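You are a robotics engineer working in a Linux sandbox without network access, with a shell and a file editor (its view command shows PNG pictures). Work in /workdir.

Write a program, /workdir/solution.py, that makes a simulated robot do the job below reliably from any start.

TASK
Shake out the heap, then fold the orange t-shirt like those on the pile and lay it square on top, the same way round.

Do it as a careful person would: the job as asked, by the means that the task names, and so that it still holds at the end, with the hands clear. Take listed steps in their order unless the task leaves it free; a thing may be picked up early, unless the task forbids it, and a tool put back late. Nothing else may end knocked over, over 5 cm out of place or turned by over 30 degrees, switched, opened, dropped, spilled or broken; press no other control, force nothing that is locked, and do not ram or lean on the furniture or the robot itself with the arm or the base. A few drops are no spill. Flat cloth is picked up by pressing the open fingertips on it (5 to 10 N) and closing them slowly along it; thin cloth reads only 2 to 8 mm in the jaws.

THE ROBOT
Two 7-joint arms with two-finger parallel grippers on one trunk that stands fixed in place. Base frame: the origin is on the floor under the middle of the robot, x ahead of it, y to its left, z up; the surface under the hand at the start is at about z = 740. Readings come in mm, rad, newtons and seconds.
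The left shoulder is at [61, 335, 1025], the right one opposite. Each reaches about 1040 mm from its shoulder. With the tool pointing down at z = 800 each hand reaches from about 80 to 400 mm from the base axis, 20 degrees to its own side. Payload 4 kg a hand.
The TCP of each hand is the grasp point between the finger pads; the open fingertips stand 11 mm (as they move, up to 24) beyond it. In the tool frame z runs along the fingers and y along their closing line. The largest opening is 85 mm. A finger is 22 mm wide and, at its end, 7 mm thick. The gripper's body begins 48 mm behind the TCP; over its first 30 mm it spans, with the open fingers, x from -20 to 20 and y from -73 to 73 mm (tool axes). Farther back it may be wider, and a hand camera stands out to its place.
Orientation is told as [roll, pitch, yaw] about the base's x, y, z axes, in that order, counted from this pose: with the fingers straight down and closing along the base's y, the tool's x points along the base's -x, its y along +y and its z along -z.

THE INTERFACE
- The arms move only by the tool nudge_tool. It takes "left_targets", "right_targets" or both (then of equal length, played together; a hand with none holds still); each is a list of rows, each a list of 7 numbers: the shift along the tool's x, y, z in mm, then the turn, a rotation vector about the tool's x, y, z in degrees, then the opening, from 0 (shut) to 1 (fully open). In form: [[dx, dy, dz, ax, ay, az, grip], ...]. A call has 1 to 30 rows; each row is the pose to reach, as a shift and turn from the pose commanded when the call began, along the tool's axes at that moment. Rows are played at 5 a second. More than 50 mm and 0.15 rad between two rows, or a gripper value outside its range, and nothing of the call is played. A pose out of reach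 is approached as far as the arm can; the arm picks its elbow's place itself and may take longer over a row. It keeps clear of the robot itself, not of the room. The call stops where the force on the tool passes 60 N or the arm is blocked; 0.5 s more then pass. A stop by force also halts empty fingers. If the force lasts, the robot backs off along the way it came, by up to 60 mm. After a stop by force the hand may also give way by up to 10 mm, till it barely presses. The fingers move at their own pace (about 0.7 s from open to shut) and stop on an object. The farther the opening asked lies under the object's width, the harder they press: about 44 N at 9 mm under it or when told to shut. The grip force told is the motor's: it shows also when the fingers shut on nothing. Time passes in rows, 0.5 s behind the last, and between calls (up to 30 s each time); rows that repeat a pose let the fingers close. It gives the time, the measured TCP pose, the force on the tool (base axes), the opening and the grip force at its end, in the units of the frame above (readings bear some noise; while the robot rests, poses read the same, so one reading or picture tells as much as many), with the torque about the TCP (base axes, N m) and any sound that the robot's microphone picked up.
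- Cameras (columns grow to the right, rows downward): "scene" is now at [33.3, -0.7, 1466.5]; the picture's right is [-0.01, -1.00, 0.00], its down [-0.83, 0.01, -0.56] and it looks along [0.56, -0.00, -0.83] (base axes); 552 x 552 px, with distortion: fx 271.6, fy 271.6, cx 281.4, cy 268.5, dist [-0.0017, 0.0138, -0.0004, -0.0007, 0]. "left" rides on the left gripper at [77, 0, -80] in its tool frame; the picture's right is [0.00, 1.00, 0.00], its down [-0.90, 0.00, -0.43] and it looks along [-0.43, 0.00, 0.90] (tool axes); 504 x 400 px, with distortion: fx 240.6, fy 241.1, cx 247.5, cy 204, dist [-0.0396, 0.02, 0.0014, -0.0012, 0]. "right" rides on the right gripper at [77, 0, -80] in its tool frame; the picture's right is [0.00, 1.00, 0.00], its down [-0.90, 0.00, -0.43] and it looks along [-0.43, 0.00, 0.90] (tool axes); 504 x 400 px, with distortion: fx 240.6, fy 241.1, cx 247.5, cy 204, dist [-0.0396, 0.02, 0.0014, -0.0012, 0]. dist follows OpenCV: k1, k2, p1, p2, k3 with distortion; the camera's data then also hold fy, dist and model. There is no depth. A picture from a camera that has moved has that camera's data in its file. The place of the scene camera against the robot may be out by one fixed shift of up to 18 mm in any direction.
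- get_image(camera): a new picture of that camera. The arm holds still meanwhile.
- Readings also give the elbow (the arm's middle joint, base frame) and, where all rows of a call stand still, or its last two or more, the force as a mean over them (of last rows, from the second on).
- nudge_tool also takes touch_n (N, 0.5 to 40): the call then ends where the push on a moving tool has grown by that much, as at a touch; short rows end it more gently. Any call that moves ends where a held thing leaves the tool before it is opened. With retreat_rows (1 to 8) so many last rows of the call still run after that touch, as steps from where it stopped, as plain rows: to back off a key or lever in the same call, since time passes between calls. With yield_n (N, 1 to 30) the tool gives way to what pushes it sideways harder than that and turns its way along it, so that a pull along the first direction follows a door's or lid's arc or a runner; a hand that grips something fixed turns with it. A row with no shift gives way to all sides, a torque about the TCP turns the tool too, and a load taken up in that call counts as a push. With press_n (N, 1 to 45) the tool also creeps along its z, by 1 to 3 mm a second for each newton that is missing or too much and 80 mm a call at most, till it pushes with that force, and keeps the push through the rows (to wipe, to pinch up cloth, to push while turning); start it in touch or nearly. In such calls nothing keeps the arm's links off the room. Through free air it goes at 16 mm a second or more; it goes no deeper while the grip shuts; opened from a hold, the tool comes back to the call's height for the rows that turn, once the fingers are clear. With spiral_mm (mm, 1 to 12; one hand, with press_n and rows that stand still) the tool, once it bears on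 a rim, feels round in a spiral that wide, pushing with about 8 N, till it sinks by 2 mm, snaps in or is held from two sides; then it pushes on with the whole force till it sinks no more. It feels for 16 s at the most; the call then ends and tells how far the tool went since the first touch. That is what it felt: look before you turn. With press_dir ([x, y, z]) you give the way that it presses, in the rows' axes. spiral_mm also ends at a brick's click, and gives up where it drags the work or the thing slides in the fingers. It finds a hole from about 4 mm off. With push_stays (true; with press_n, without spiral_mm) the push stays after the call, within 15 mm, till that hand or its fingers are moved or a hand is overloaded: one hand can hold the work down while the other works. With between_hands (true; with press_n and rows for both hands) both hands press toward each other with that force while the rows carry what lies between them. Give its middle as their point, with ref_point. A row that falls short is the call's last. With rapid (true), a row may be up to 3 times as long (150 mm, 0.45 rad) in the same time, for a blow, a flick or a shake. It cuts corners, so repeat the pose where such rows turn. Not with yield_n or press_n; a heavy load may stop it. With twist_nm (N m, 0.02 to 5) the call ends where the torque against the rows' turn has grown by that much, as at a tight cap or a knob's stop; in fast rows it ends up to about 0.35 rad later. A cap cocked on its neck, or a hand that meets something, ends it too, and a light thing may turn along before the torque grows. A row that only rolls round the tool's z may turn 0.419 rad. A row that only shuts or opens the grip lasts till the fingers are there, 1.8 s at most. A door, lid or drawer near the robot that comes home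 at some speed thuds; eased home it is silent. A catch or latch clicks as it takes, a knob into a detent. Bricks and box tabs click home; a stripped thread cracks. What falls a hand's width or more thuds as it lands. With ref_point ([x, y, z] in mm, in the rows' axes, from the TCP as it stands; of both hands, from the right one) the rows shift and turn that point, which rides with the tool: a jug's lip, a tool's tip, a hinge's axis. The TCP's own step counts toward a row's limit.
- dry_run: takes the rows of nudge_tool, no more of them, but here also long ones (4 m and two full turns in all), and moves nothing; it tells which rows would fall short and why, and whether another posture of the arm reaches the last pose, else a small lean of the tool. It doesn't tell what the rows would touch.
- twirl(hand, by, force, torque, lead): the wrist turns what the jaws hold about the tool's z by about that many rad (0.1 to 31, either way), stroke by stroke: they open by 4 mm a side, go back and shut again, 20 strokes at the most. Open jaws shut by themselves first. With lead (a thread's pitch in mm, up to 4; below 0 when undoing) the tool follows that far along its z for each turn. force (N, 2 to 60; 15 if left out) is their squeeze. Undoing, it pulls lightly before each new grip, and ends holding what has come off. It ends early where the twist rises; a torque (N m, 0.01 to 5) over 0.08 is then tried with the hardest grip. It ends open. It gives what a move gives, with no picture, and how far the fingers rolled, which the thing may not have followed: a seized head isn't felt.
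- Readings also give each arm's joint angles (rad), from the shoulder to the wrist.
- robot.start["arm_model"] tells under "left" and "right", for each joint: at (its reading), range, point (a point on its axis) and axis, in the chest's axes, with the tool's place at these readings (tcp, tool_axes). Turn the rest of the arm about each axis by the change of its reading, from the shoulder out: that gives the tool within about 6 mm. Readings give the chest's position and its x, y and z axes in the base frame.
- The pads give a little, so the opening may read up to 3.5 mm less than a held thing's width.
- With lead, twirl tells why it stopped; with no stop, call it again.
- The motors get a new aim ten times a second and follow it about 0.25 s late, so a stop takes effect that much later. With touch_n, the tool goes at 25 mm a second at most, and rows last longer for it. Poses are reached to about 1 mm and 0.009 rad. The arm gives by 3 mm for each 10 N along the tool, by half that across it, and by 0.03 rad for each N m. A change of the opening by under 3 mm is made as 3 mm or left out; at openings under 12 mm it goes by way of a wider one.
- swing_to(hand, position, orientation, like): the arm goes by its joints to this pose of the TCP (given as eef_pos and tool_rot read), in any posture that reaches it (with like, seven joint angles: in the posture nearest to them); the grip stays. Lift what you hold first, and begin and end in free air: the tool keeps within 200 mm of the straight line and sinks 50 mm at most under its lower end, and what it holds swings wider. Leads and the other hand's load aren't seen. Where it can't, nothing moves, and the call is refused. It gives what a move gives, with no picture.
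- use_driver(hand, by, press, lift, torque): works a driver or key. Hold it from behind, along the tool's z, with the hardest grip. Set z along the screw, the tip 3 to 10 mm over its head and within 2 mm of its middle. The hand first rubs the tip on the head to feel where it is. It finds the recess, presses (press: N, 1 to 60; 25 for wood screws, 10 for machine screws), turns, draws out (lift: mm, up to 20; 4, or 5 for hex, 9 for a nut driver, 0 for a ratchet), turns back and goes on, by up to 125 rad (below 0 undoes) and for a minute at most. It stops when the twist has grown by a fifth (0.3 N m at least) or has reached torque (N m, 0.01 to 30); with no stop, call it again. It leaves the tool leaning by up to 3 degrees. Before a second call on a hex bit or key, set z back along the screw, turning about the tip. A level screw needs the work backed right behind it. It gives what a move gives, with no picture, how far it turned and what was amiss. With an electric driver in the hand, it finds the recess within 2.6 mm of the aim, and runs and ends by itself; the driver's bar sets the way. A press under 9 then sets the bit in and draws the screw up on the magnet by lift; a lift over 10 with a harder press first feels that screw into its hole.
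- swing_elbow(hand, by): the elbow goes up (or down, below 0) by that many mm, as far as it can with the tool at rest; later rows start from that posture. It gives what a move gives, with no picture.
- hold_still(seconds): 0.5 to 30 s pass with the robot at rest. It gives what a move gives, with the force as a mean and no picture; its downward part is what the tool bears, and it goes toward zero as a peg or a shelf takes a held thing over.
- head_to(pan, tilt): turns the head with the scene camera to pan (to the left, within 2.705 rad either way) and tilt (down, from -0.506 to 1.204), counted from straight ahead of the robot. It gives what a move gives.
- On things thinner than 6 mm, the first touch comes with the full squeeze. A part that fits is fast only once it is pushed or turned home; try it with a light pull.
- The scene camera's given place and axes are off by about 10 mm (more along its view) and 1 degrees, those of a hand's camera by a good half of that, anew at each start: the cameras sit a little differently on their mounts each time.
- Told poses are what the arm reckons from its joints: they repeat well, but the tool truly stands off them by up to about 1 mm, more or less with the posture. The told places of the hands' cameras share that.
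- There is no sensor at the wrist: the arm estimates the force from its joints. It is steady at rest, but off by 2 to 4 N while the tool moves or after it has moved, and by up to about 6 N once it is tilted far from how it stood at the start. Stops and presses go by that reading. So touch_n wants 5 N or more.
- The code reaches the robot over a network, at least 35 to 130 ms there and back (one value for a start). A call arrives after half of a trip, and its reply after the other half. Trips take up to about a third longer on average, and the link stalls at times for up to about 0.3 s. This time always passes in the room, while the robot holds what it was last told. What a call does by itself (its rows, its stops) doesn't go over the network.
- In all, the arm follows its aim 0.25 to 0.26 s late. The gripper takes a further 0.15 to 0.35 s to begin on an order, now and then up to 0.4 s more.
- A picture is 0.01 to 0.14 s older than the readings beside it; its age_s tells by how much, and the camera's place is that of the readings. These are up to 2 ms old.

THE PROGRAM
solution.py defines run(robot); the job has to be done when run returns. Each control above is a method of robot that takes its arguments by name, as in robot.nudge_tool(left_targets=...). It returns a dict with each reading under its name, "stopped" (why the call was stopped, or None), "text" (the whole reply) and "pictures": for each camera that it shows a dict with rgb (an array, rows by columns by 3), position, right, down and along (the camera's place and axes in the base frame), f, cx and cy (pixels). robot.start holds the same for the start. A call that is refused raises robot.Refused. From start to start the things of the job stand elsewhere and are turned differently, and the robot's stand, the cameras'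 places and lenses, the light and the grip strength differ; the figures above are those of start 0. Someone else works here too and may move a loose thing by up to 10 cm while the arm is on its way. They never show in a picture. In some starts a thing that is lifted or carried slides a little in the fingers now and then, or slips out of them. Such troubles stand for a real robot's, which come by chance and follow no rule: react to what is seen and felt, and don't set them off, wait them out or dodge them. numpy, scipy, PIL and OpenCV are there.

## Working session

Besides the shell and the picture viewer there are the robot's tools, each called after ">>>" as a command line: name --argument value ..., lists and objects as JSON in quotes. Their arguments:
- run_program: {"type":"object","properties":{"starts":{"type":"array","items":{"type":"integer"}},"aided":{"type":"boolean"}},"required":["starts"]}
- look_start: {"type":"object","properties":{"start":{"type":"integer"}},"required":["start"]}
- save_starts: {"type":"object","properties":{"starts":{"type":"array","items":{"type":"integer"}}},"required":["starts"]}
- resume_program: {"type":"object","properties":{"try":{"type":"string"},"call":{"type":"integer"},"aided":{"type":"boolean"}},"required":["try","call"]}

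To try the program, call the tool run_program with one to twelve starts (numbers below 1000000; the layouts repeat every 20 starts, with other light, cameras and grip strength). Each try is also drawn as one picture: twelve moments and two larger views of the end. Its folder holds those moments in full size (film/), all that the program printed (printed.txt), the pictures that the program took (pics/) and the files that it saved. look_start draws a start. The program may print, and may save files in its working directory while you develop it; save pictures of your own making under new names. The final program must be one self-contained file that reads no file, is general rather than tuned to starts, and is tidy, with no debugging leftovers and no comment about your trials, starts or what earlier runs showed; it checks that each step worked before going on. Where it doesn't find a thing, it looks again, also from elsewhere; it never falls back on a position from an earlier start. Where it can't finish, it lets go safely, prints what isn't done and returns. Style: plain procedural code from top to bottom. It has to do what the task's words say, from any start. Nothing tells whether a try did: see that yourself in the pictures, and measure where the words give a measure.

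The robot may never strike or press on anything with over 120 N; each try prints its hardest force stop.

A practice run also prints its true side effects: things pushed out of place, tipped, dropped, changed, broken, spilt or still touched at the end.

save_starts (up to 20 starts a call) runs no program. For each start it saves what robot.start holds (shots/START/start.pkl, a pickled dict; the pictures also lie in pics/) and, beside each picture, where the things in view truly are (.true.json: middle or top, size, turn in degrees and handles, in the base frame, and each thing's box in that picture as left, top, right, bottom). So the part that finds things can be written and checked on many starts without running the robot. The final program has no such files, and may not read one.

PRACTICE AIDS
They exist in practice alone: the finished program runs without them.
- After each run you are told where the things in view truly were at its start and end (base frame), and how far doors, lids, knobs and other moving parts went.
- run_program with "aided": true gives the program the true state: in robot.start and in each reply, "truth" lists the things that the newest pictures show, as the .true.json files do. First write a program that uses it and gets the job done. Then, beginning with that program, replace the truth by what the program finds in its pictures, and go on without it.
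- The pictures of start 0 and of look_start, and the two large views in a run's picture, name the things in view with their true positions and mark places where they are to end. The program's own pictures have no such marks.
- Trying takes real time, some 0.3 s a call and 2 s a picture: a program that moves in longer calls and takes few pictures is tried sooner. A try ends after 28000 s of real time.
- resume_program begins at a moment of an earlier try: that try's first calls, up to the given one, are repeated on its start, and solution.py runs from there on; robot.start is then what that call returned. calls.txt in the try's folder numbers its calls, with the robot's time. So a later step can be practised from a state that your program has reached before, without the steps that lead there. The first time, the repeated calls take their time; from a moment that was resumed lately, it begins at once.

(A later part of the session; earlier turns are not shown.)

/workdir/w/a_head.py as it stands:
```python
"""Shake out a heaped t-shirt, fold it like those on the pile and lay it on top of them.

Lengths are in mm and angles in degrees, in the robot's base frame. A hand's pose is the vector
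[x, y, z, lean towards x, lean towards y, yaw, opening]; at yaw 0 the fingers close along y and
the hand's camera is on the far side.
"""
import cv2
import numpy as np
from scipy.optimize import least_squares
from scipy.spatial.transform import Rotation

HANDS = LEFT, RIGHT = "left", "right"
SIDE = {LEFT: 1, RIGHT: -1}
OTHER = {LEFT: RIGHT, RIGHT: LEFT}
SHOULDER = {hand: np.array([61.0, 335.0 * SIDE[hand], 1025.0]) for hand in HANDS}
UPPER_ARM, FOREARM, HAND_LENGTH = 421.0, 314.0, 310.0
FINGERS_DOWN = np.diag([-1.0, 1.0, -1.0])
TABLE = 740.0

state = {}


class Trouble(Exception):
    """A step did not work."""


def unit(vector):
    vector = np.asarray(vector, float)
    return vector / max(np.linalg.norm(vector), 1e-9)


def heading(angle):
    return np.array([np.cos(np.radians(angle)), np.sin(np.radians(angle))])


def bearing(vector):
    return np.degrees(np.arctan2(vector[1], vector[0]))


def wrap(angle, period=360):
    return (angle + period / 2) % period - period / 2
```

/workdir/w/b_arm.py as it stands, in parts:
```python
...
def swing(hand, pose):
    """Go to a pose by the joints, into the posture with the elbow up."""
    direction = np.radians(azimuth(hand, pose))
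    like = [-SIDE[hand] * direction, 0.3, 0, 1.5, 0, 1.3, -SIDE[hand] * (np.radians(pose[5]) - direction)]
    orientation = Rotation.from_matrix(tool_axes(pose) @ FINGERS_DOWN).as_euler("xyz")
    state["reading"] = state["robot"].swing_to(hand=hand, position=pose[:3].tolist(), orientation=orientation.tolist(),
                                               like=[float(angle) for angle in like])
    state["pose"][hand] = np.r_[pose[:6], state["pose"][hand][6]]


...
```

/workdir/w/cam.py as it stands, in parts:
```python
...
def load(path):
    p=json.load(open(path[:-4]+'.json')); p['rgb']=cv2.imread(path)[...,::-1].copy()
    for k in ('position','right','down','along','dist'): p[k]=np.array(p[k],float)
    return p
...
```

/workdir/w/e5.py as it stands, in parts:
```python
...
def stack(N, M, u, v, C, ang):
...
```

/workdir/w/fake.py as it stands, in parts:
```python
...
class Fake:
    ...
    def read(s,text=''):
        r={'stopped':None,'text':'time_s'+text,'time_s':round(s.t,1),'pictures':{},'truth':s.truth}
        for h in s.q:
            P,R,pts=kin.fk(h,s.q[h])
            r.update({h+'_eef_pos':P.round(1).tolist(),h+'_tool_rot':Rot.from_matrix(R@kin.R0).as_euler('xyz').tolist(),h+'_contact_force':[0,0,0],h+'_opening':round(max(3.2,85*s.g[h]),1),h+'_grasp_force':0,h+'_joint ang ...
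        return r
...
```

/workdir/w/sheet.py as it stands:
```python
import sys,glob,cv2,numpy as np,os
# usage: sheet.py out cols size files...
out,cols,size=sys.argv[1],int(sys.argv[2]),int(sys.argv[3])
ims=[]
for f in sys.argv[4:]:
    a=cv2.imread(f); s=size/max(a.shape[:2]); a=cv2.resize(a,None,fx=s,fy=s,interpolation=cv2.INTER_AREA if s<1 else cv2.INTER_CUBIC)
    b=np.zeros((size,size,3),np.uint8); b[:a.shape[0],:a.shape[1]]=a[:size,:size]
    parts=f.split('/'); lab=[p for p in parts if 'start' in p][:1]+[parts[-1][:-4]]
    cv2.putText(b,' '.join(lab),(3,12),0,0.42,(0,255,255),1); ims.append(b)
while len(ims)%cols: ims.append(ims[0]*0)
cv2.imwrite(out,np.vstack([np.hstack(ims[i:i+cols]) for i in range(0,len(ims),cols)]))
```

View /workdir/w/t.png

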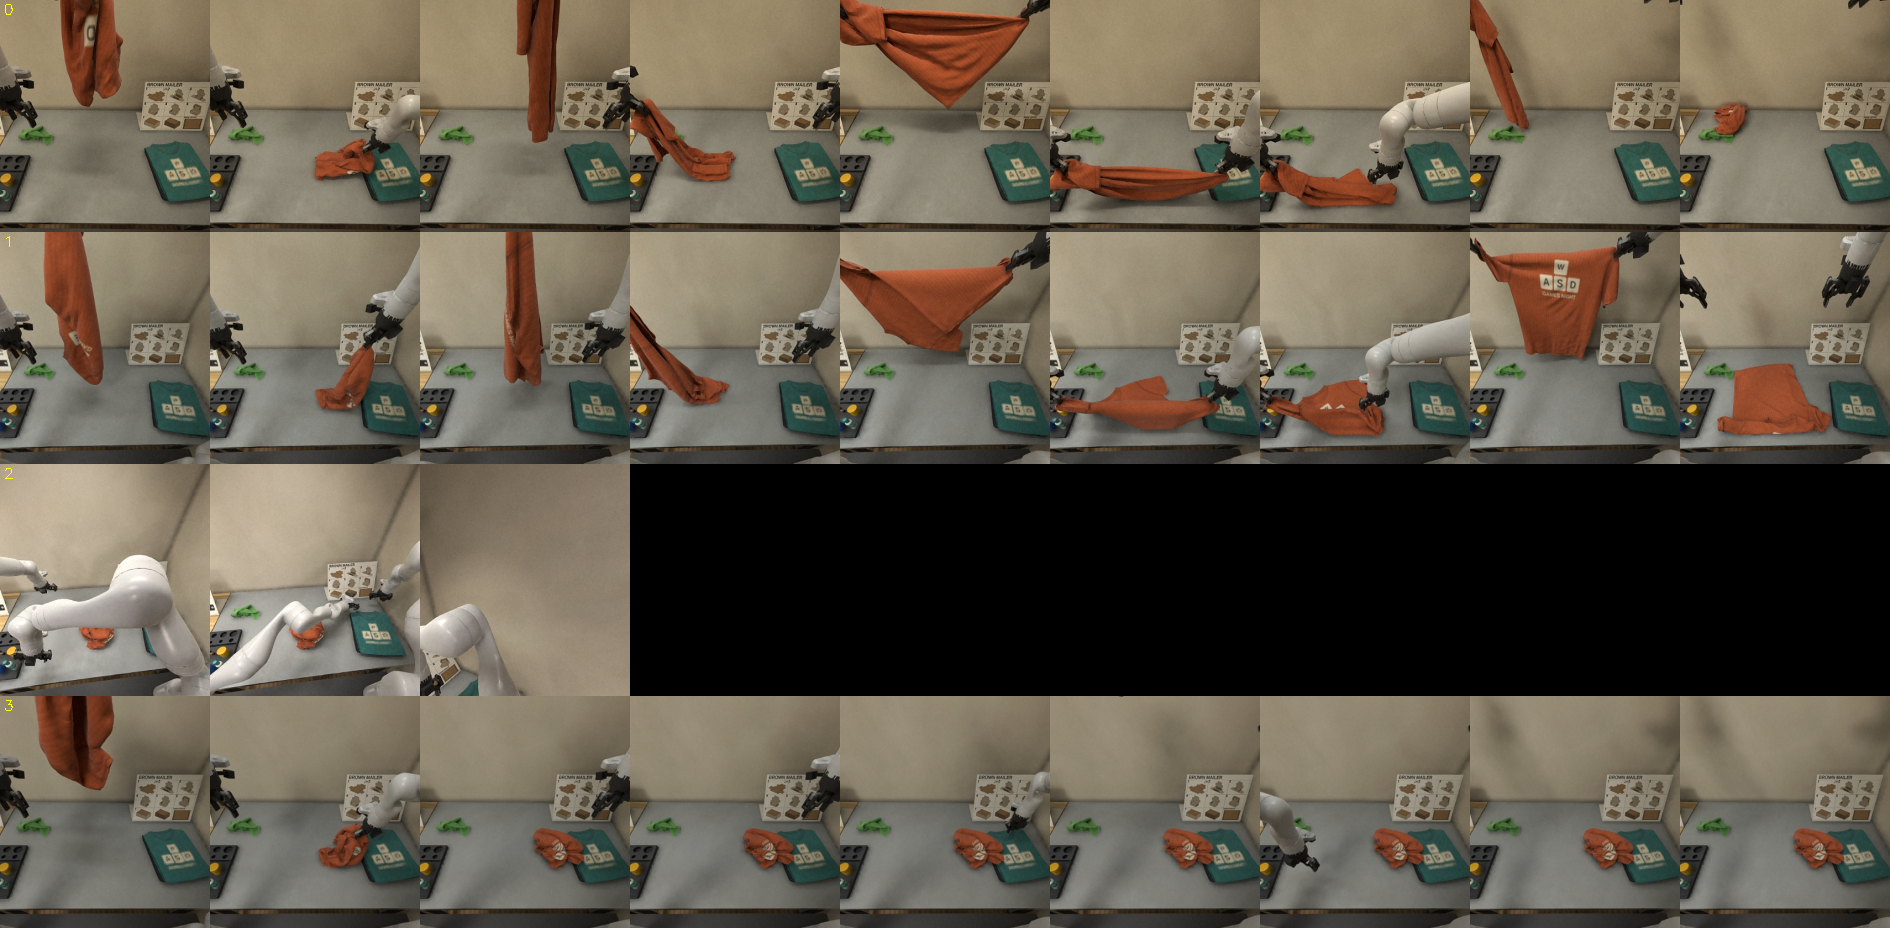

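View /workdir/w/t2.png

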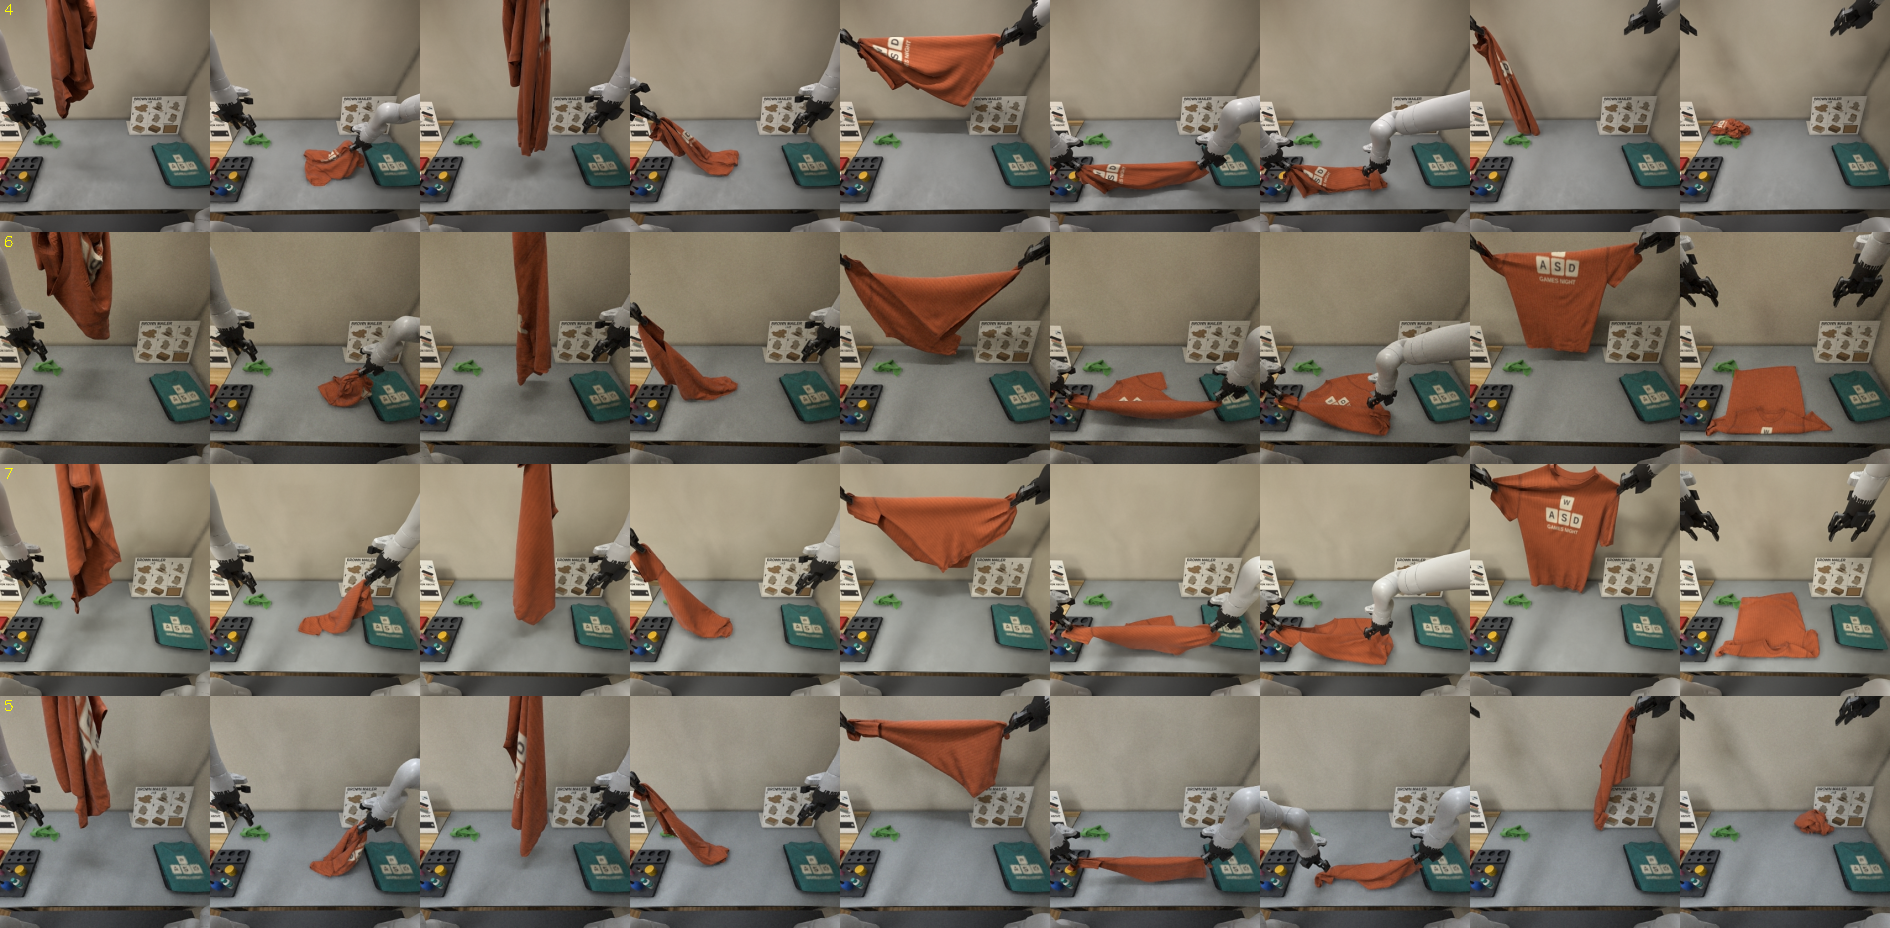

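```bash
cd /workdir/runs; for s in 0 4 5 1 6 7; do echo == $s; grep -A1 "shot scene" 005_start$s/printed.txt | grep truth | sed -n '1p;3p;5p;8p'; grep "pinch" 005_start$s/printed.txt | cut -c1-170; done; python3 ../w/sheet.py ../w/t.png 3 552 005_start0/pics/032_scene.png $(ls 005_start4/pics/*scene.png | sed -n 6p) $(ls 005_start5/pics/*scene.png | sed -n 6p) $(ls 005_start1/pics/*scene.png | sed -n 6p) $(ls 005_start6/pics/*scene.png | sed -n 6p) $(ls 005_start7/pics/*scene.png | sed -n 6p)
```

```text
== 0
   truth [[574.0, 146.0, 1400.0], [558.0, 97.0, 1441.0], [599.0, 68.0, 1264.0], [546.0, -43.0, 1181.0]] neck [533.0, 80.0, 1165.0] open 0.09
   truth [[554.0, -82.0, 953.0], [466.0, -114.0, 1033.0], [565.0, 19.0, 1509.0], [495.0, 10.0, 1323.0]] neck [494.0, -4.0, 1533.0] open 0.06
   truth [[729.0, -271.0, 1328.0], [724.0, -27.0, 981.0], [777.0, 260.0, 1324.0], [758.0, 153.0, 1157.0]] neck [731.0, 370.0, 1321.0] open 0.15
   truth [[798.0, 305.0, 754.0], [793.0, 429.0, 844.0], [866.0, 373.0, 1307.0], [875.0, 437.0, 1122.0]] neck [792.0, 402.0, 1355.0] open 0.06
#12 [37.7|418] pinch  | l [483 -57 773   0  -1 180] F[0.4, 1.5, 7.7] o7.7 g41 | r [ 480 -260  895   14    7  205] F[2.5, 3.0, -1.5] o14.1 g37
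#22 [56.2|666] pinch  | l [ 479  340 1123   23  -10  155] F[0.2, 2.2, 1.2] o7.3 g40 | r [555   5 767   0   1 180] F[1.7, 2.1, 6.3] o3.3 g44
#34 [77.7|940] pinch  | l [328 361 961   0   0 156] F[0.9, 1.4, -0.7] o7.3 g40 | r [447 278 812   0   0 248] F[1.5, 1.1, -0.7] o0.0 g36
== 4
   truth [[488.0, 68.0, 1282.0], [541.0, 88.0, 1408.0], [498.0, 78.0, 1254.0], [484.0, 175.0, 1152.0]] neck [549.0, 94.0, 1218.0] open 0.07
   truth [[449.0, -4.0, 965.0], [497.0, -149.0, 939.0], [591.0, 9.0, 1283.0], [519.0, 2.0, 1392.0]] neck [499.0, 1.0, 1522.0] open 0.09
   truth [[740.0, -176.0, 1088.0], [748.0, -281.0, 1308.0], [811.0, 161.0, 1128.0], [716.0, 257.0, 1205.0]] neck [734.0, 365.0, 1301.0] open 0.18
   truth [[790.0, 399.0, 773.0], [811.0, 268.0, 743.0], [887.0, 397.0, 1098.0], [806.0, 421.0, 1217.0]] neck [799.0, 406.0, 1343.0] open 0.07
#12 [39.2|374] pinch  | l [504  15 771   1   0  90] F[1.2, 0.2, 7.1] o3.5 g22 | r [ 480 -259  908   14    6  205] F[0.7, -2.3, -1.1] o13.5 g30
#22 [56.2|572] pinch  | l [ 478  340 1136   23  -11  155] F[1.5, 0.4, -1.4] o2.7 g37 | r [540 -30 769   0   0 270] F[2.0, -0.1, 6.5] o6.8 g29
#34 [76.3|763] pinch  | l [331 364 959   0   0 155] F[-0.7, -0.3, 0.4] o2.4 g37 | r [434 277 831   0   1 182] F[-0.5, -1.6, 0.6] o0.0 g28
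== 5
   truth [[596.0, 101.0, 1398.0], [477.0, 138.0, 1206.0], [467.0, 98.0, 1059.0], [580.0, 45.0, 1288.0]] neck [509.0, 32.0, 1232.0] open 0.08
   truth [[432.0, -1.0, 847.0], [642.0, -23.0, 1081.0], [476.0, 7.0, 1518.0], [545.0, -98.0, 946.0]] neck [557.0, 29.0, 1271.0] open 0.08
   truth [[773.0, -312.0, 1091.0], [793.0, -138.0, 1240.0], [708.0, 386.0, 1311.0], [711.0, -276.0, 1322.0]] neck [785.0, 57.0, 1270.0] open 0.14
   truth [[764.0, -286.0, 1129.0], [877.0, -254.0, 1234.0], [732.0, -217.0, 754.0], [775.0, -264.0, 1356.0]] neck [880.0, -203.0, 1086.0] open 0.08
#12 [35.4|298] pinch  | l [437 -30 767   0   0  90] F[-1.1, 0.4, 6.8] o5.0 g35 | r [ 480 -259 1001   14    6  205] F[-0.8, 0.8, -1.5] o10.9 g26
#22 [51.6|503] pinch  | l [ 480  341 1230   23  -11  155] F[1.8, -0.6, -0.4] o4.3 g35 | r [546  44 776   0   0 270] F[-0.5, -0.5, 6.3] o7.3 g21
#34 [71.8|716] pinch  | l [ 443 -186  831    0    0  175] F[0.9, 1.0, 1.2] o0.0 g27 | r [ 330 -261  961    0    0  204] F[-0.4, -0.9, -0.8] o5.3 g35
== 1
   truth [[570.0, 65.0, 1243.0], [539.0, 95.0, 1366.0], [543.0, 24.0, 1439.0], [519.0, -20.0, 912.0]] neck [543.0, 136.0, 1111.0] open 0.08
   truth [[573.0, -137.0, 1034.0], [568.0, -54.0, 789.0], [471.0, -119.0, 868.0], [495.0, -6.0, 1559.0]] neck [451.0, -2.0, 1200.0] open 0.1
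   truth [[709.0, -50.0, 1048.0], [760.0, -315.0, 1305.0], [757.0, -120.0, 885.0], [736.0, 403.0, 1345.0]] neck [729.0, 229.0, 1021.0] open 0.15
   truth [[779.0, 297.0, 858.0], [795.0, -124.0, 785.0], [792.0, -263.0, 1235.0], [796.0, 357.0, 1377.0]] neck [843.0, -3.0, 1327.0] open 0.11
#12 [35.2|233] pinch  | l [491 -70 767   0   0 180] F[1.6, -1.3, 7.2] o3.2 g26 | r [ 480 -260 1148   14    6  205] F[1.2, 0.1, -0.9] o5.5 g23
#22 [57.0|463] pinch  | l [ 482  340 1291   23  -11  155] F[1.6, 0.2, 0.3] o3.2 g25 | r [560  47 768   0   0 180] F[1.5, 2.2, 6.8] o8.7 g6
#34 [78.5|671] pinch  | l [332 399 960   0   0 155] F[0.5, -0.4, -1.4] o3.2 g26 | r [592  62 766   0   0 270] F[-1.5, 0.5, 7.6] o3.2 g35
== 6
   truth [[628.0, 135.0, 1277.0], [563.0, 112.0, 1352.0], [513.0, 189.0, 1370.0], [549.0, -1.0, 1114.0]] neck [476.0, 164.0, 1386.0] open 0.1
   truth [[428.0, -60.0, 1078.0], [559.0, -105.0, 832.0], [446.0, 20.0, 881.0], [526.0, -3.0, 1511.0]] neck [465.0, -20.0, 1185.0] open 0.08
   truth [[692.0, 27.0, 1026.0], [724.0, -307.0, 1309.0], [737.0, -58.0, 851.0], [755.0, 404.0, 1292.0]] neck [726.0, 289.0, 986.0] open 0.13
   truth [[771.0, 336.0, 904.0], [777.0, -102.0, 845.0], [798.0, -267.0, 1350.0], [816.0, 380.0, 1326.0]] neck [814.0, 54.0, 1238.0] open 0.12
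#12 [38.7|321] pinch  | l [542 -88 766   0   0 180] F[1.6, -1.1, 4.9] o3.6 g40 | r [ 480 -260  946   14    6  205] F[1.0, 0.1, 0.1] o7.6 g22
#22 [56.9|518] pinch  | l [ 480  340 1246   22  -11  155] F[-1.3, -0.8, 0.2] o3.6 g40 | r [569 -20 766   0   0 180] F[0.6, 1.1, 5.3] o2.0 g40
#34 [81.8|731] pinch  | l [330 401 957   0   0 155] F[2.1, -1.1, -2.5] o3.6 g40 | r [657  -8 766   0   0 270] F[-1.9, 0.3, 4.4] o2.8 g40
== 7
   truth [[503.0, 44.0, 1256.0], [498.0, 39.0, 1374.0], [440.0, 65.0, 1414.0], [451.0, 134.0, 942.0]] neck [532.0, -39.0, 1150.0] open 0.09
   truth [[597.0, -62.0, 1044.0], [440.0, -80.0, 817.0], [524.0, -72.0, 932.0], [503.0, -4.0, 1535.0]] neck [565.0, -100.0, 1282.0] open 0.1
   truth [[700.0, -15.0, 1022.0], [750.0, -309.0, 1274.0], [785.0, -142.0, 1001.0], [739.0, 405.0, 1320.0]] neck [763.0, 212.0, 1102.0] open 0.15
   truth [[775.0, 312.0, 853.0], [787.0, -79.0, 764.0], [734.0, -198.0, 1197.0], [802.0, 346.0, 1352.0]] neck [800.0, -6.0, 1417.0] open 0.1
#12 [36.3|242] pinch  | l [486  50 766   0   0 180] F[0.6, -2.1, 9.2] o4.0 g32 | r [ 480 -259 1119   14    6  205] F[0.5, -1.7, 0.4] o4.3 g32
#22 [54.4|425] pinch  | l [ 481  340 1264   22  -11  155] F[-0.3, -1.5, -1.8] o4.0 g32 | r [481  21 767   0   1 180] F[1.9, 1.2, 9.1] o4.7 g19
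#34 [80.5|676] pinch  | l [330 401 961   0   0 155] F[-0.7, -1.0, -1.4] o4.0 g32 | r [532  59 766   0   0 270] F[-3.1, -1.1, 9.2] o2.8 g8
```

View /workdir/w/t.png

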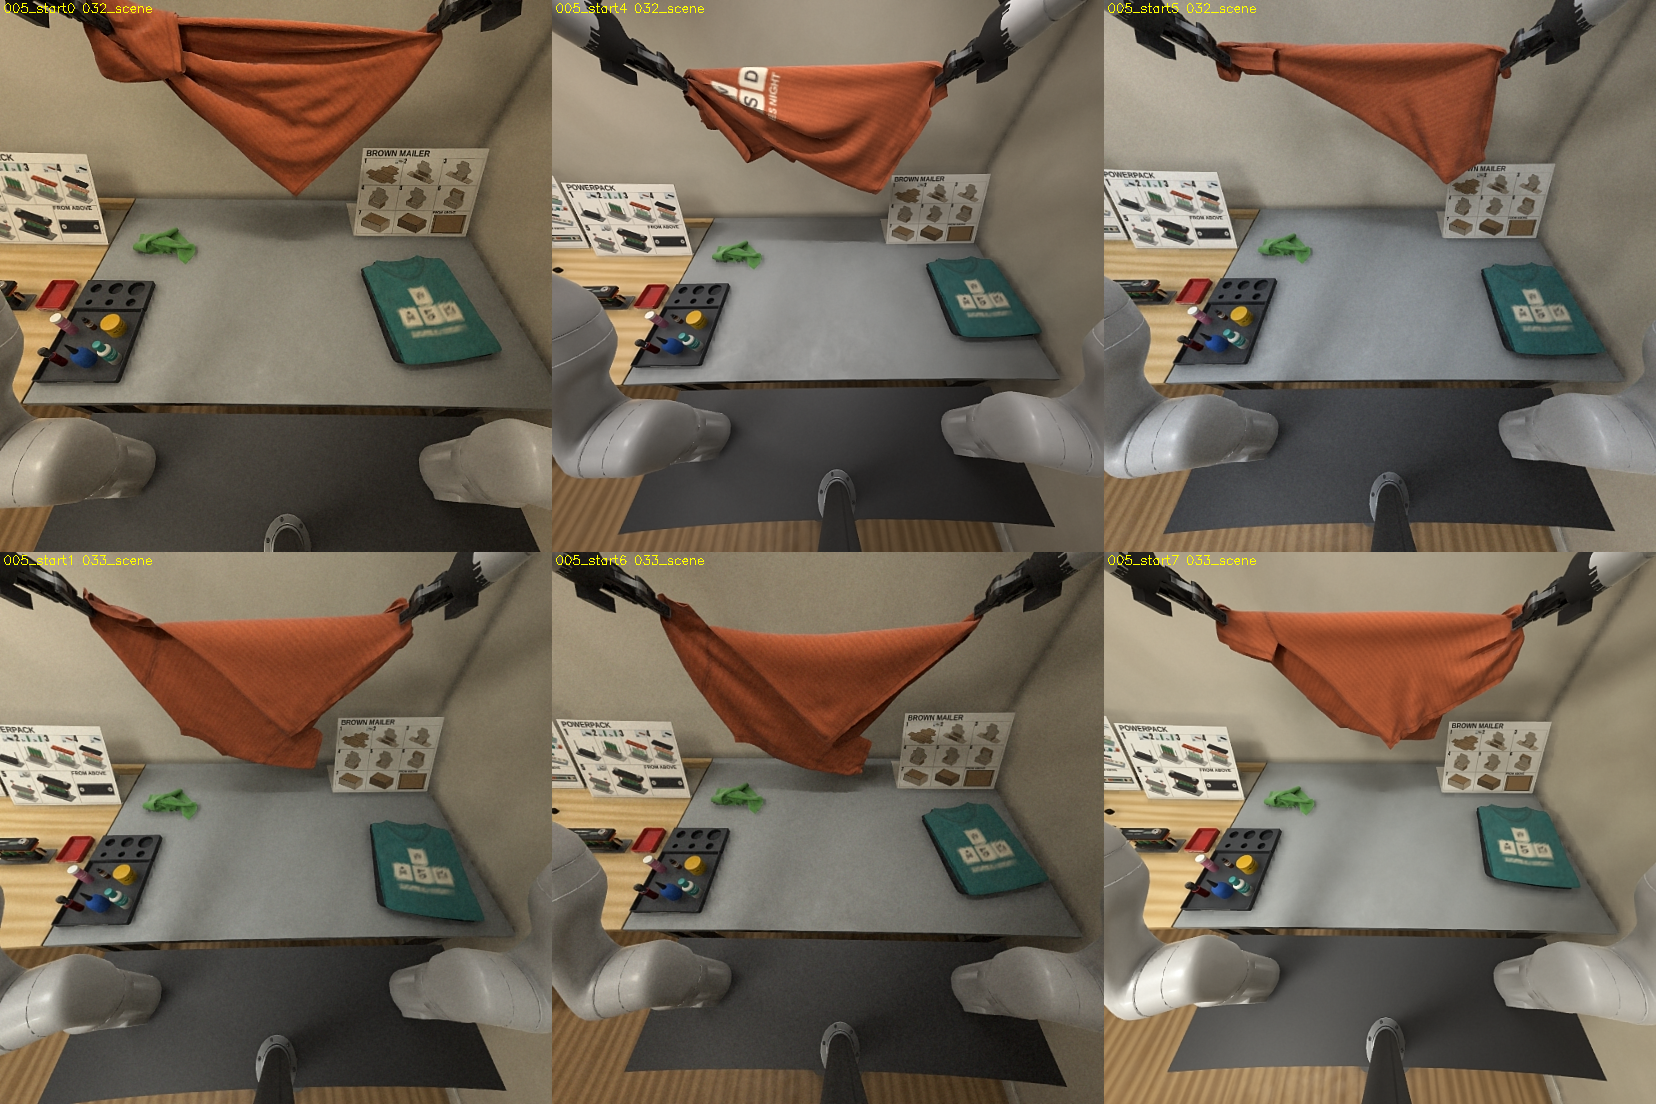

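```bash
cd /workdir/w; cat > c_eye.py <<'E'


# ---------------------------------------------------------------- cameras

def placed(view, fix=None):
    """Place and axes of a view's camera, corrected for the way it sits on its mount."""
    fix = state["mount"][view["camera"]] if fix is None else fix
    axes = np.array([view["right"], view["down"], view["along"]], float)
    return view["position"] + fix[:3] @ axes, Rotation.from_rotvec(fix[3:], degrees=True).as_matrix() @ axes


def lens(view):
    return np.array([[view["f"], 0, view["cx"]], [0, view["fy"], view["cy"]], [0, 0, 1]]), np.array(view["dist"], float)


def pixels_of(view, points):
    origin, axes = placed(view)
    local = (points - origin) @ axes.T
    x, y = np.moveaxis(local[..., :2] / np.maximum(local[..., 2:], 1e-3), -1, 0).clip(-1.7, 1.7)
    k1, k2, p1, p2, k3 = view["dist"]
    r2 = x * x + y * y
    scale = 1 + r2 * (k1 + r2 * (k2 + r2 * k3))
    return np.stack([view["f"] * (x * scale + 2 * p1 * x * y + p2 * (r2 + 2 * x * x)) + view["cx"],
                     view["fy"] * (y * scale + 2 * p2 * x * y + p1 * (r2 + 2 * y * y)) + view["cy"]], -1)


def sampled(view, image, points):
    """What an image of a view shows at a grid of points in space."""
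    pixels = pixels_of(view, points).astype(np.float32)
    return cv2.remap(image, pixels[..., 0], pixels[..., 1], cv2.INTER_LINEAR)


def map_xy(cells):
    """Table coordinates of (column, row) cells of the map."""
    return MAP_CORNER + CELL * np.asarray(cells, float)


def from_above(view, image, level):
    """An image of a view as a map of the table at a level: columns run along x, rows along y."""
    cells = np.stack(np.meshgrid(np.arange(MAP_SIZE[0]), np.arange(MAP_SIZE[1])), -1)
    return sampled(view, image, np.dstack([map_xy(cells), np.full(cells.shape[:2], level)]))


def unhidden(view):
    """The part of a picture that the camera's own gripper cannot hide."""
    free = np.ones(view["rgb"].shape[:2], np.uint8)
    if view["camera"] in HANDS:
        half = 0.09 + 0.0046 * view["opening"]
        outline = np.array([[-half, 0.03], [half, 0.03], [half + 0.12, 0.3], [half + 0.25, 0.3], [1.2, 0.75], [1.2, 1.2]])
        outline = np.vstack([outline, outline[:1:-1] * [-1, 1]])
        cv2.fillPoly(free, [np.int32(outline * view["f"] + [view["cx"], view["cy"]])], 0)
    return free


def orange(view):
    hue, saturation, value = cv2.split(cv2.cvtColor(view["rgb"], cv2.COLOR_RGB2HSV))
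    return ((hue >= 3) & (hue <= 13) & (saturation > 130) & (value > 35)).astype(np.uint8)


def landmarks(views):
    """Spots on and near the table that several views show, as rays in each camera's own axes."""
    level, half, search = TABLE + 30, 11, 22
    maps, usable = [], []
    for view in views:
        maps.append(from_above(view, cv2.cvtColor(view["rgb"], cv2.COLOR_RGB2GRAY), level))
        still = unhidden(view) & (1 - cv2.dilate(orange(view), np.ones((5, 5))))
        usable.append(cv2.erode(from_above(view, still, level), np.ones((2 * half + 1,) * 2), borderValue=0))
    padded = [np.pad(cv2.GaussianBlur(image, (0, 0), 1.2), half + search) for image in maps]
    tracks = []
    for first, view in enumerate(views):
        if view["camera"] not in HANDS or not usable[first].any():
            continue
        corners = cv2.goodFeaturesToTrack(cv2.GaussianBlur(maps[first], (0, 0), 1.2), 60, 0.02, 12, mask=usable[first], blockSize=11)
        for column, row in np.int32(corners[:, 0]) if corners is not None else []:
            patch = padded[first][row + search:, column + search:][:2 * half + 1, :2 * half + 1]
            track = np.zeros((len(views), 3))
            for index, other in enumerate(views):
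                window = padded[index][row:, column:][:2 * (half + search) + 1, :2 * (half + search) + 1]
                score = cv2.matchTemplate(window, patch, cv2.TM_CCOEFF_NORMED)
                _, best, _, (x, y) = cv2.minMaxLoc(score)
                if best < 0.88 or not (0 < x < 2 * search and 0 < y < 2 * search):
                    continue
                peak = [(line[0] - line[2]) / (2 * (line[0] + line[2]) - 4 * line[1] - 1e-9)
                        for line in (score[y, x - 1:x + 2], score[y - 1:y + 2, x])]
                cell = np.array([column + x - search, row + y - search])
                cv2.circle(score, (x, y), 7, 0, -1)
                if score.max() < best - 0.06 and (cell >= 0).all() and (cell < MAP_SIZE).all() and usable[index][cell[1], cell[0]]:
                    origin, axes = placed(other)
                    track[index] = axes @ unit(np.r_[map_xy(cell + peak), level] - origin)
            if track.any(axis=1).sum() >= 2:
                tracks.append(track)
    return np.array(tracks)


def ray_misses(views, tracks, fixes):
    """By how many mm the rays of each landmark miss their meeting point."""
    origins, axes = zip(*[placed(view, fixes[view["camera"]]) for view in views])
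    rays = np.einsum("tvi,vij->tvj", tracks, axes)
    across = tracks.any(axis=2)[..., None, None] * np.eye(3) - rays[..., None] * rays[..., None, :]
    weak = np.diag([0, 0, 1e-4])
    points = np.linalg.solve(across.sum(1) + weak, (np.einsum("tvij,vj->ti", across, origins) + weak[2] * TABLE)[..., None])
    return np.einsum("tvij,tvj->tvi", across, points[:, None, :, 0] - np.array(origins)), points[..., 0]


def calibrate(views):
    """Find how the cameras sit on their mounts, so that all views agree."""
    tracks = landmarks(views)
    spread = np.array([[3.5] * 3 + [0.35] * 3] * 2 + [[9] * 3 + [0.6] * 3])
    guess = np.zeros(18)

    def fixes(scaled):
        return dict(zip(CAMERAS, scaled.reshape(3, 6) * spread))

    for limit in (12, 5, 3):
        guess = least_squares(lambda scaled: np.r_[ray_misses(views, tracks, fixes(scaled))[0].ravel() / 1.5, scaled],
                              guess, loss="soft_l1", max_nfev=12).x
        tracks = tracks[np.linalg.norm(ray_misses(views, tracks, fixes(guess))[0], axis=2).max(axis=1) < limit]
    state["mount"] = fixes(guess)
    return tracks
E
python3 - <<'E'
s=open('a_head.py').read()
s=s.replace('TABLE = 740.0\n','TABLE = 740.0\nCAMERAS = (LEFT, RIGHT, "scene")\nCELL, MAP_CORNER, MAP_SIZE = 2.0, np.array([120.0, -800.0]), (440, 730)\n')
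open('a_head.py','w').write(s)
E
cat > tl.py <<'E'
import numpy as np,cv2,json,glob,os,sys,time,pickle
G={}
def lib(*files):
    exec(''.join(open('/workdir/w/'+f).read() for f in files),G); G['state']['mount']={c:np.zeros(6) for c in G['CAMERAS']}; return G
def view(path,opening=None):
    p=json.load(open(path[:-4]+'.json')); p['rgb']=cv2.imread(path)[...,::-1].copy()
    for k in ('position','right','down','along','dist'): p[k]=np.array(p[k],float)
    p['camera']=path[:-4].split('_')[-1]
    o=p.get('opening')
    p['opening']=opening if opening is not None else o.get(p['camera'],0) if isinstance(o,dict) else 85 if o is None else o
    return p
def show(m):
    "map -> picture with x up, y left"
    return np.ascontiguousarray(np.swapaxes(m,0,1)[::-1,::-1])
def px(xy):
    c=(np.asarray(xy[:2],float)-G['MAP_CORNER'])/G['CELL']; return (int(round(G['MAP_SIZE'][1]-1-c[1])),int(round(G['MAP_SIZE'][0]-1-c[0])))
def save(path,im): cv2.imwrite(path,im[...,::-1] if im.ndim==3 else im)
def sheet(ims,cols,scale=1):
    ims=list(ims)
    while len(ims)%cols: ims.append(ims[0]*0)
    a=np.vstack([np.hstack(ims[i:i+cols]) for i in range(0,len(ims),cols)])
    return cv2.resize(a,None,fx=scale,fy=scale,interpolation=cv2.INTER_AREA) if scale!=1 else a
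E
cat > t2.py <<'E'
from tl import *
g=lib('a_head.py','b_arm.py','c_eye.py'); np.set_printoptions(precision=2,suppress=True,linewidth=200)
ims=[]
for s in (6,1,7,0,4,5,3):
    g['state']['mount']={c:np.zeros(6) for c in g['CAMERAS']}
    fs=sorted(glob.glob(f'../runs/005_start{s}/pics/*.png'))
    V=[view(fs[0]),view(fs[1]),view(fs[-3]),view(fs[-2],43 if s!=6 else 85),view(fs[-1],43 if s!=6 else 85)]
    for v in V[3:]: v['opening']=85
    t0=time.time(); tr=g['calibrate'](V)
    miss,P=g['ray_misses'](V,tr,g['state']['mount'])
    print(s,len(tr),tr.any(2).sum(0),'rms',np.sqrt((miss**2).sum()/tr.any(2).sum()).round(2),f'{time.time()-t0:.1f}s',*g['state']['mount'].values())
    if s==6:
        for i,v in enumerate(V):
            im=show(g['from_above'](v,v['rgb']*(0.5+0.5*g['unhidden'](v))[...,None].astype(np.float32),770).astype(np.uint8))
            for p in P[tr[:,i].any(1)]: cv2.circle(im,px(p),3,(255,255,0),1)
            ims.append(im)
    print('  z on pile',np.sort(P[(P[:,1]<-300)&(P[:,0]<650),2]).round())
save('t.png',sheet(ims,2))
E
python3 t2.py
```

```text
6 28 [ 8 12 26  4  7] rms 1.09 0.5s [ 0.88  5.78 -0.84  1.12 -0.37 -0.19] [-0.71  5.57  4.02  3.76  1.21  0.79] [-41.14   8.68  -5.25  -0.09  -0.51   0.68]
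  z on pile [748. 749. 749. 749. 750. 750. 750. 752. 754. 755. 757. 757. 817.]
1 35 [11 15 31  4 10] rms 0.52 0.5s [-0.01  0.56 -4.53 -0.35 -0.2   0.15] [ 2.03  2.01  2.97  0.28 -0.64  0.03] [ 5.48  2.5  10.94 -0.3  -1.07 -0.94]
  z on pile [763. 772. 773. 775. 775. 775. 776. 776. 777. 777. 777.]
7 33 [12 14 32  3  7] rms 0.77 0.5s [ 2.68  0.95 -2.25 -0.03 -0.37  0.06] [-0.34  0.64  0.8   0.27  0.15 -0.07] [ 0.32 10.11 16.18  0.03  0.47  0.15]
  z on pile [744. 767. 769. 769. 771. 771. 771. 772. 772. 773. 774.]
0 36 [ 9 19 32  6  7] rms 0.95 0.4s [-1.43  5.28  1.09  0.03  0.39  0.14] [ 1.59  0.22 -0.79 -0.12  0.36 -0.09] [-3.53  8.25 -3.55  0.19  0.76  0.47]
  z on pile [748. 754. 770. 772. 772. 773. 773. 775. 775. 775. 775. 776. 776. 777. 777. 777. 777. 778. 779.]
4 28 [15 11 28  1  1] rms 0.75 0.4s [ 2.56  1.4  -1.84  0.17 -0.31  0.1 ] [ 1.31  3.04  0.29  0.35 -0.17  0.36] [ 0.45  0.9   9.04  0.    0.1  -0.49]
  z on pile [773. 773. 773. 774. 774. 774. 774. 775.]
5 34 [11 20 33  0  4] rms 0.73 0.4s [-0.24  0.45 -0.47  0.05  0.01  0.21] [ 0.19 -1.38 -0.94 -0.2  -0.05 -0.03] [-0.45  4.46 19.29  0.68 -0.12 -0.39]
  z on pile [756. 773. 779. 780. 781. 782. 782. 782. 783. 783. 784. 784. 784. 784. 785. 785. 785. 785. 786.]
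3 5 [1 2 4 2 1] rms 0.57 0.4s [-1.98  0.37 -0.65  0.01  0.59 -0.02] [ 2.06  1.45  0.76  0.19 -0.25  0.04] [-0.1   3.54 -3.51  0.37  0.45 -0.1 ]
  z on pile [792. 837.]
```

View /workdir/w/t.png

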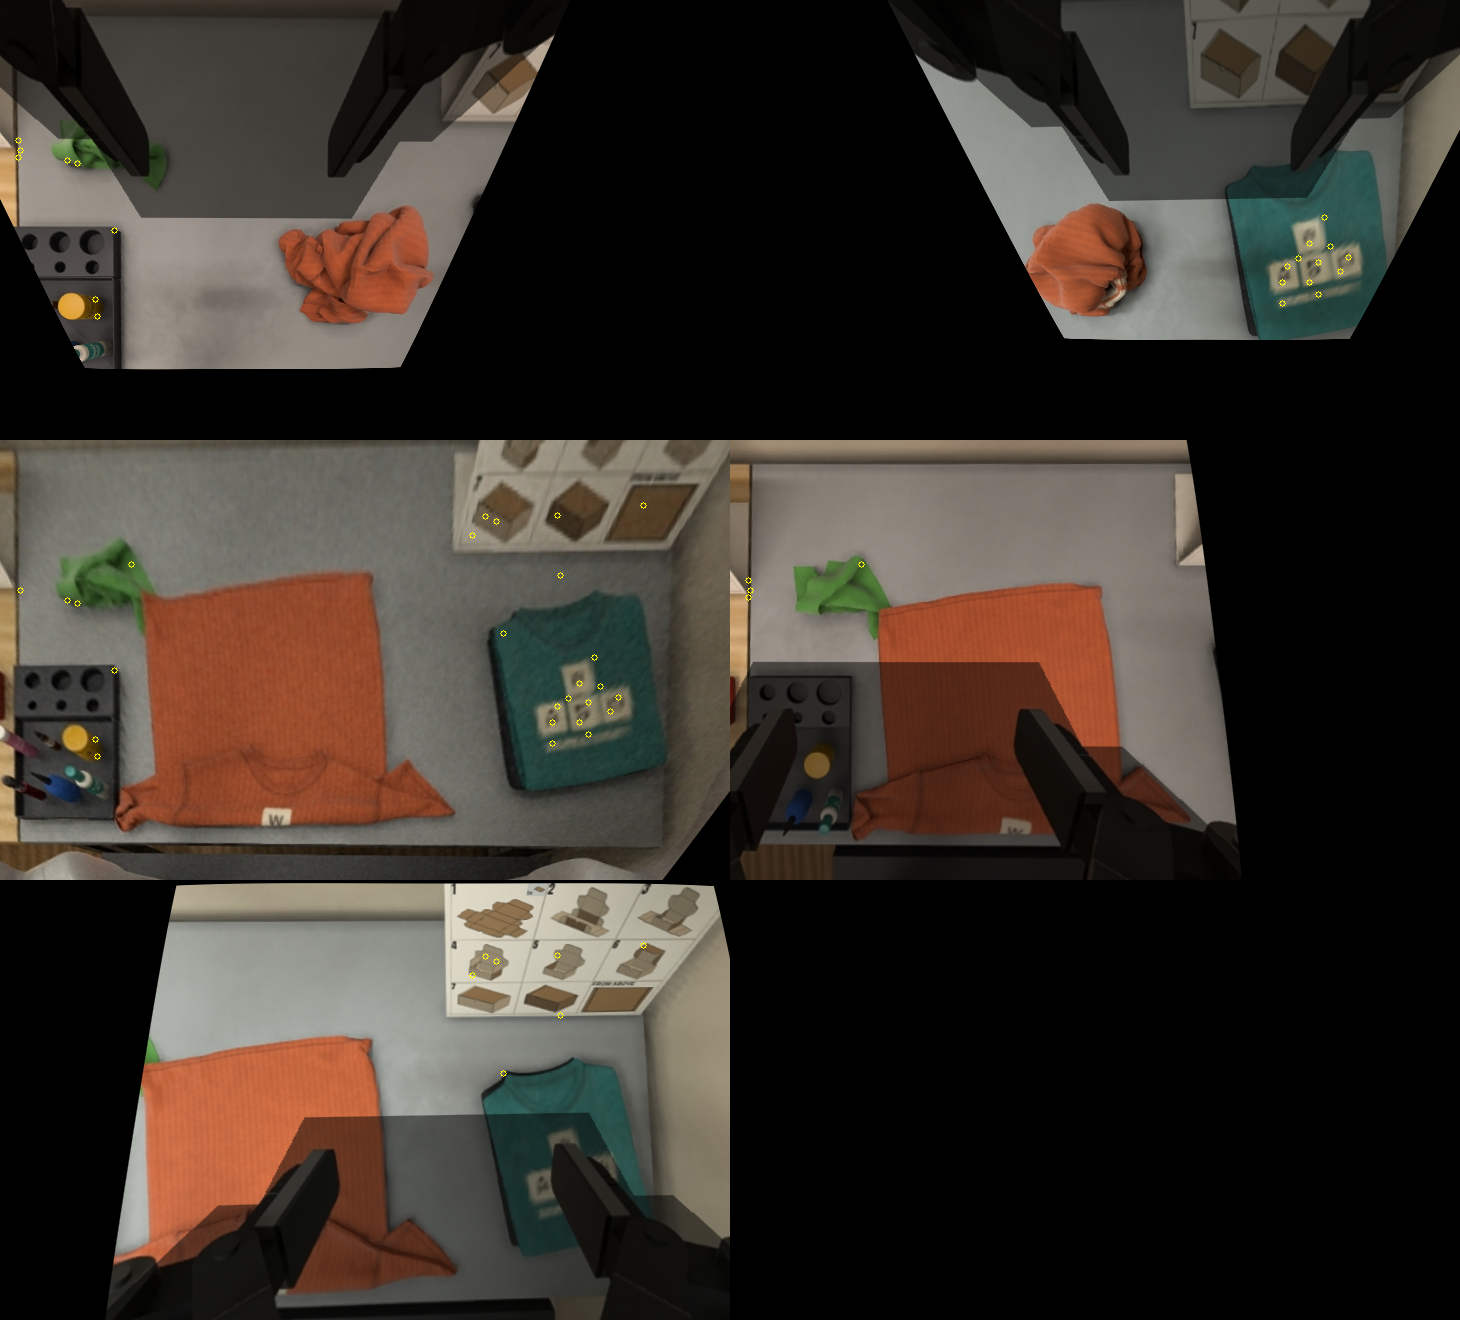

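```bash
cd /workdir/runs; grep -h -i -o "[^']*out of reach[^']*" 005_start*/printed.txt | sort | uniq | head; grep -h "!!" 005_start*/printed.txt | cut -c1-260 | sort | uniq | head -20; python3 - <<'E'
import json,glob,numpy as np
for s in range(20):
    for f in glob.glob(f'/workdir/shots/{s}/pics/*.true.json'):
        t=[x for x in json.load(open(f)) if 'teal' in x['name']]
        if t:
            c=np.array(t[0]['centre'][:2]); a=(t[0]['yaw']+180)%180-90; w=np.array([np.cos(np.radians(a)),np.sin(np.radians(a))]); v=np.array([-w[1],w[0]])
            print(s,c,t[0]['yaw'],a,[ (c+i*186*w+j*143*v).round().tolist() for i in (1,-1) for j in (1,-1)]); break
E
```

```text
left hand out of reach, approached as far as the arm can: row 1
left hand out of reach, approached as far as the arm can: row 1 (row 1: joint 4 at its end (1 is at the shoulder); short by 118.0 mm and 0.0 rad)
left hand out of reach, approached as far as the arm can: row 1 (row 1: joint 4 at its end (1 is at the shoulder); short by 37.0 mm and 0.052 rad)
left hand out of reach, approached as far as the arm can: row 1 (row 1: the arm would meet the other arm; short by 39.0 mm and 0.017 rad)
left hand out of reach, approached as far as the arm can: row 19 (row 19: joint 4 at its end (1 is at the shoulder); short by 18.0 mm and 0.017 rad)
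left hand out of reach, approached as far as the arm can: row 19 (row 19: joint 4 at its end (1 is at the shoulder); short by 28.0 mm and 0.035 rad)
left hand out of reach, approached as far as the arm can: row 2 (row 2: joint 4 at its end (1 is at the shoulder); short by 1.0 mm and 0.105 rad)
left hand out of reach, approached as far as the arm can: row 2 (row 2: joint 4 at its end (1 is at the shoulder); short by 1.0 mm and 0.122 rad)
left hand out of reach, approached as far as the arm can: row 2 (row 2: joint 4 at its end (1 is at the shoulder); short by 2.0 mm and 0.105 rad)
left hand out of reach, approached as far as the arm can: row 2 (row 2: joint 4 at its end (1 is at the shoulder); short by 5.0 mm and 0.087 rad)Traceback (most recent call last):
  File "<stdin>", line 4, in <module>
TypeError: string indices must be integers, not 'str'
```

```bash
cd /workdir/w; cat > t3.py <<'E'
from tl import *
import re
g=lib('a_head.py','b_arm.py','c_eye.py'); np.set_printoptions(precision=0,suppress=True,linewidth=200)
ims=[]
for s,k,x,z in [(0,5,720,1350),(4,5,720,1350),(5,5,720,1350),(1,5,720,1350),(6,5,720,1350),(7,5,720,1350),(1,8,780,1380),(6,8,780,1380),(7,8,780,1380)]:
    v=view(sorted(glob.glob(f'../runs/005_start{s}/pics/*scene.png'))[k])
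    Y,Z=np.meshgrid(np.arange(500,-500,-4.),np.arange(1450,700,-4.))
    P=np.dstack([Y*0+x+20,Y,Z])
    m=g['sampled'](v,g['orange'](v),P); im=g['sampled'](v,v['rgb'],P)
    n,l,st,_=cv2.connectedComponentsWithStats(m); m=(l==1+st[1:,4].argmax())
    zz,yy=Z[m],Y[m]; depth=z-zz.min()
    print(s,k,'depth',depth,'area',m.sum()*16/1000,'w80',np.ptp(yy[zz<zz.min()+80]),'w120',np.ptp(yy[zz<zz.min()+120]),'ymean',yy[zz<zz.min()+0.3*depth].mean().round(),'span',yy.max(),yy.min())
    im[m&~cv2.erode(m.astype(np.uint8),None).astype(bool)]=255; ims.append(im)
save('t.png',sheet(ims,3,1.6))
E
python3 t3.py
```

```text
0 5 depth 392.0 area 156.432 w80 156.0 w120 232.0 ymean -35.0 span 388.0 -320.0
4 5 depth 312.0 area 143.04 w80 232.0 w120 496.0 ymean -94.0 span 384.0 -296.0
5 5 depth 292.0 area 108.032 w80 176.0 w120 240.0 ymean -211.0 span 392.0 -308.0
1 5 depth 440.0 area 219.552 w80 352.0 w120 396.0 ymean 34.0 span 440.0 -316.0
6 5 depth 472.0 area 214.72 w80 308.0 w120 372.0 ymean 37.0 span 396.0 -340.0
7 5 depth 332.0 area 170.256 w80 296.0 w120 364.0 ymean -32.0 span 416.0 -348.0
1 8 depth 590.0 area 255.376 w80 440.0 w120 448.0 ymean 93.0 span 392.0 -244.0
6 8 depth 526.0 area 242.288 w80 448.0 w120 452.0 ymean 68.0 span 380.0 -312.0
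7 8 depth 594.0 area 268.08 w80 416.0 w120 428.0 ymean 70.0 span 364.0 -252.0
```

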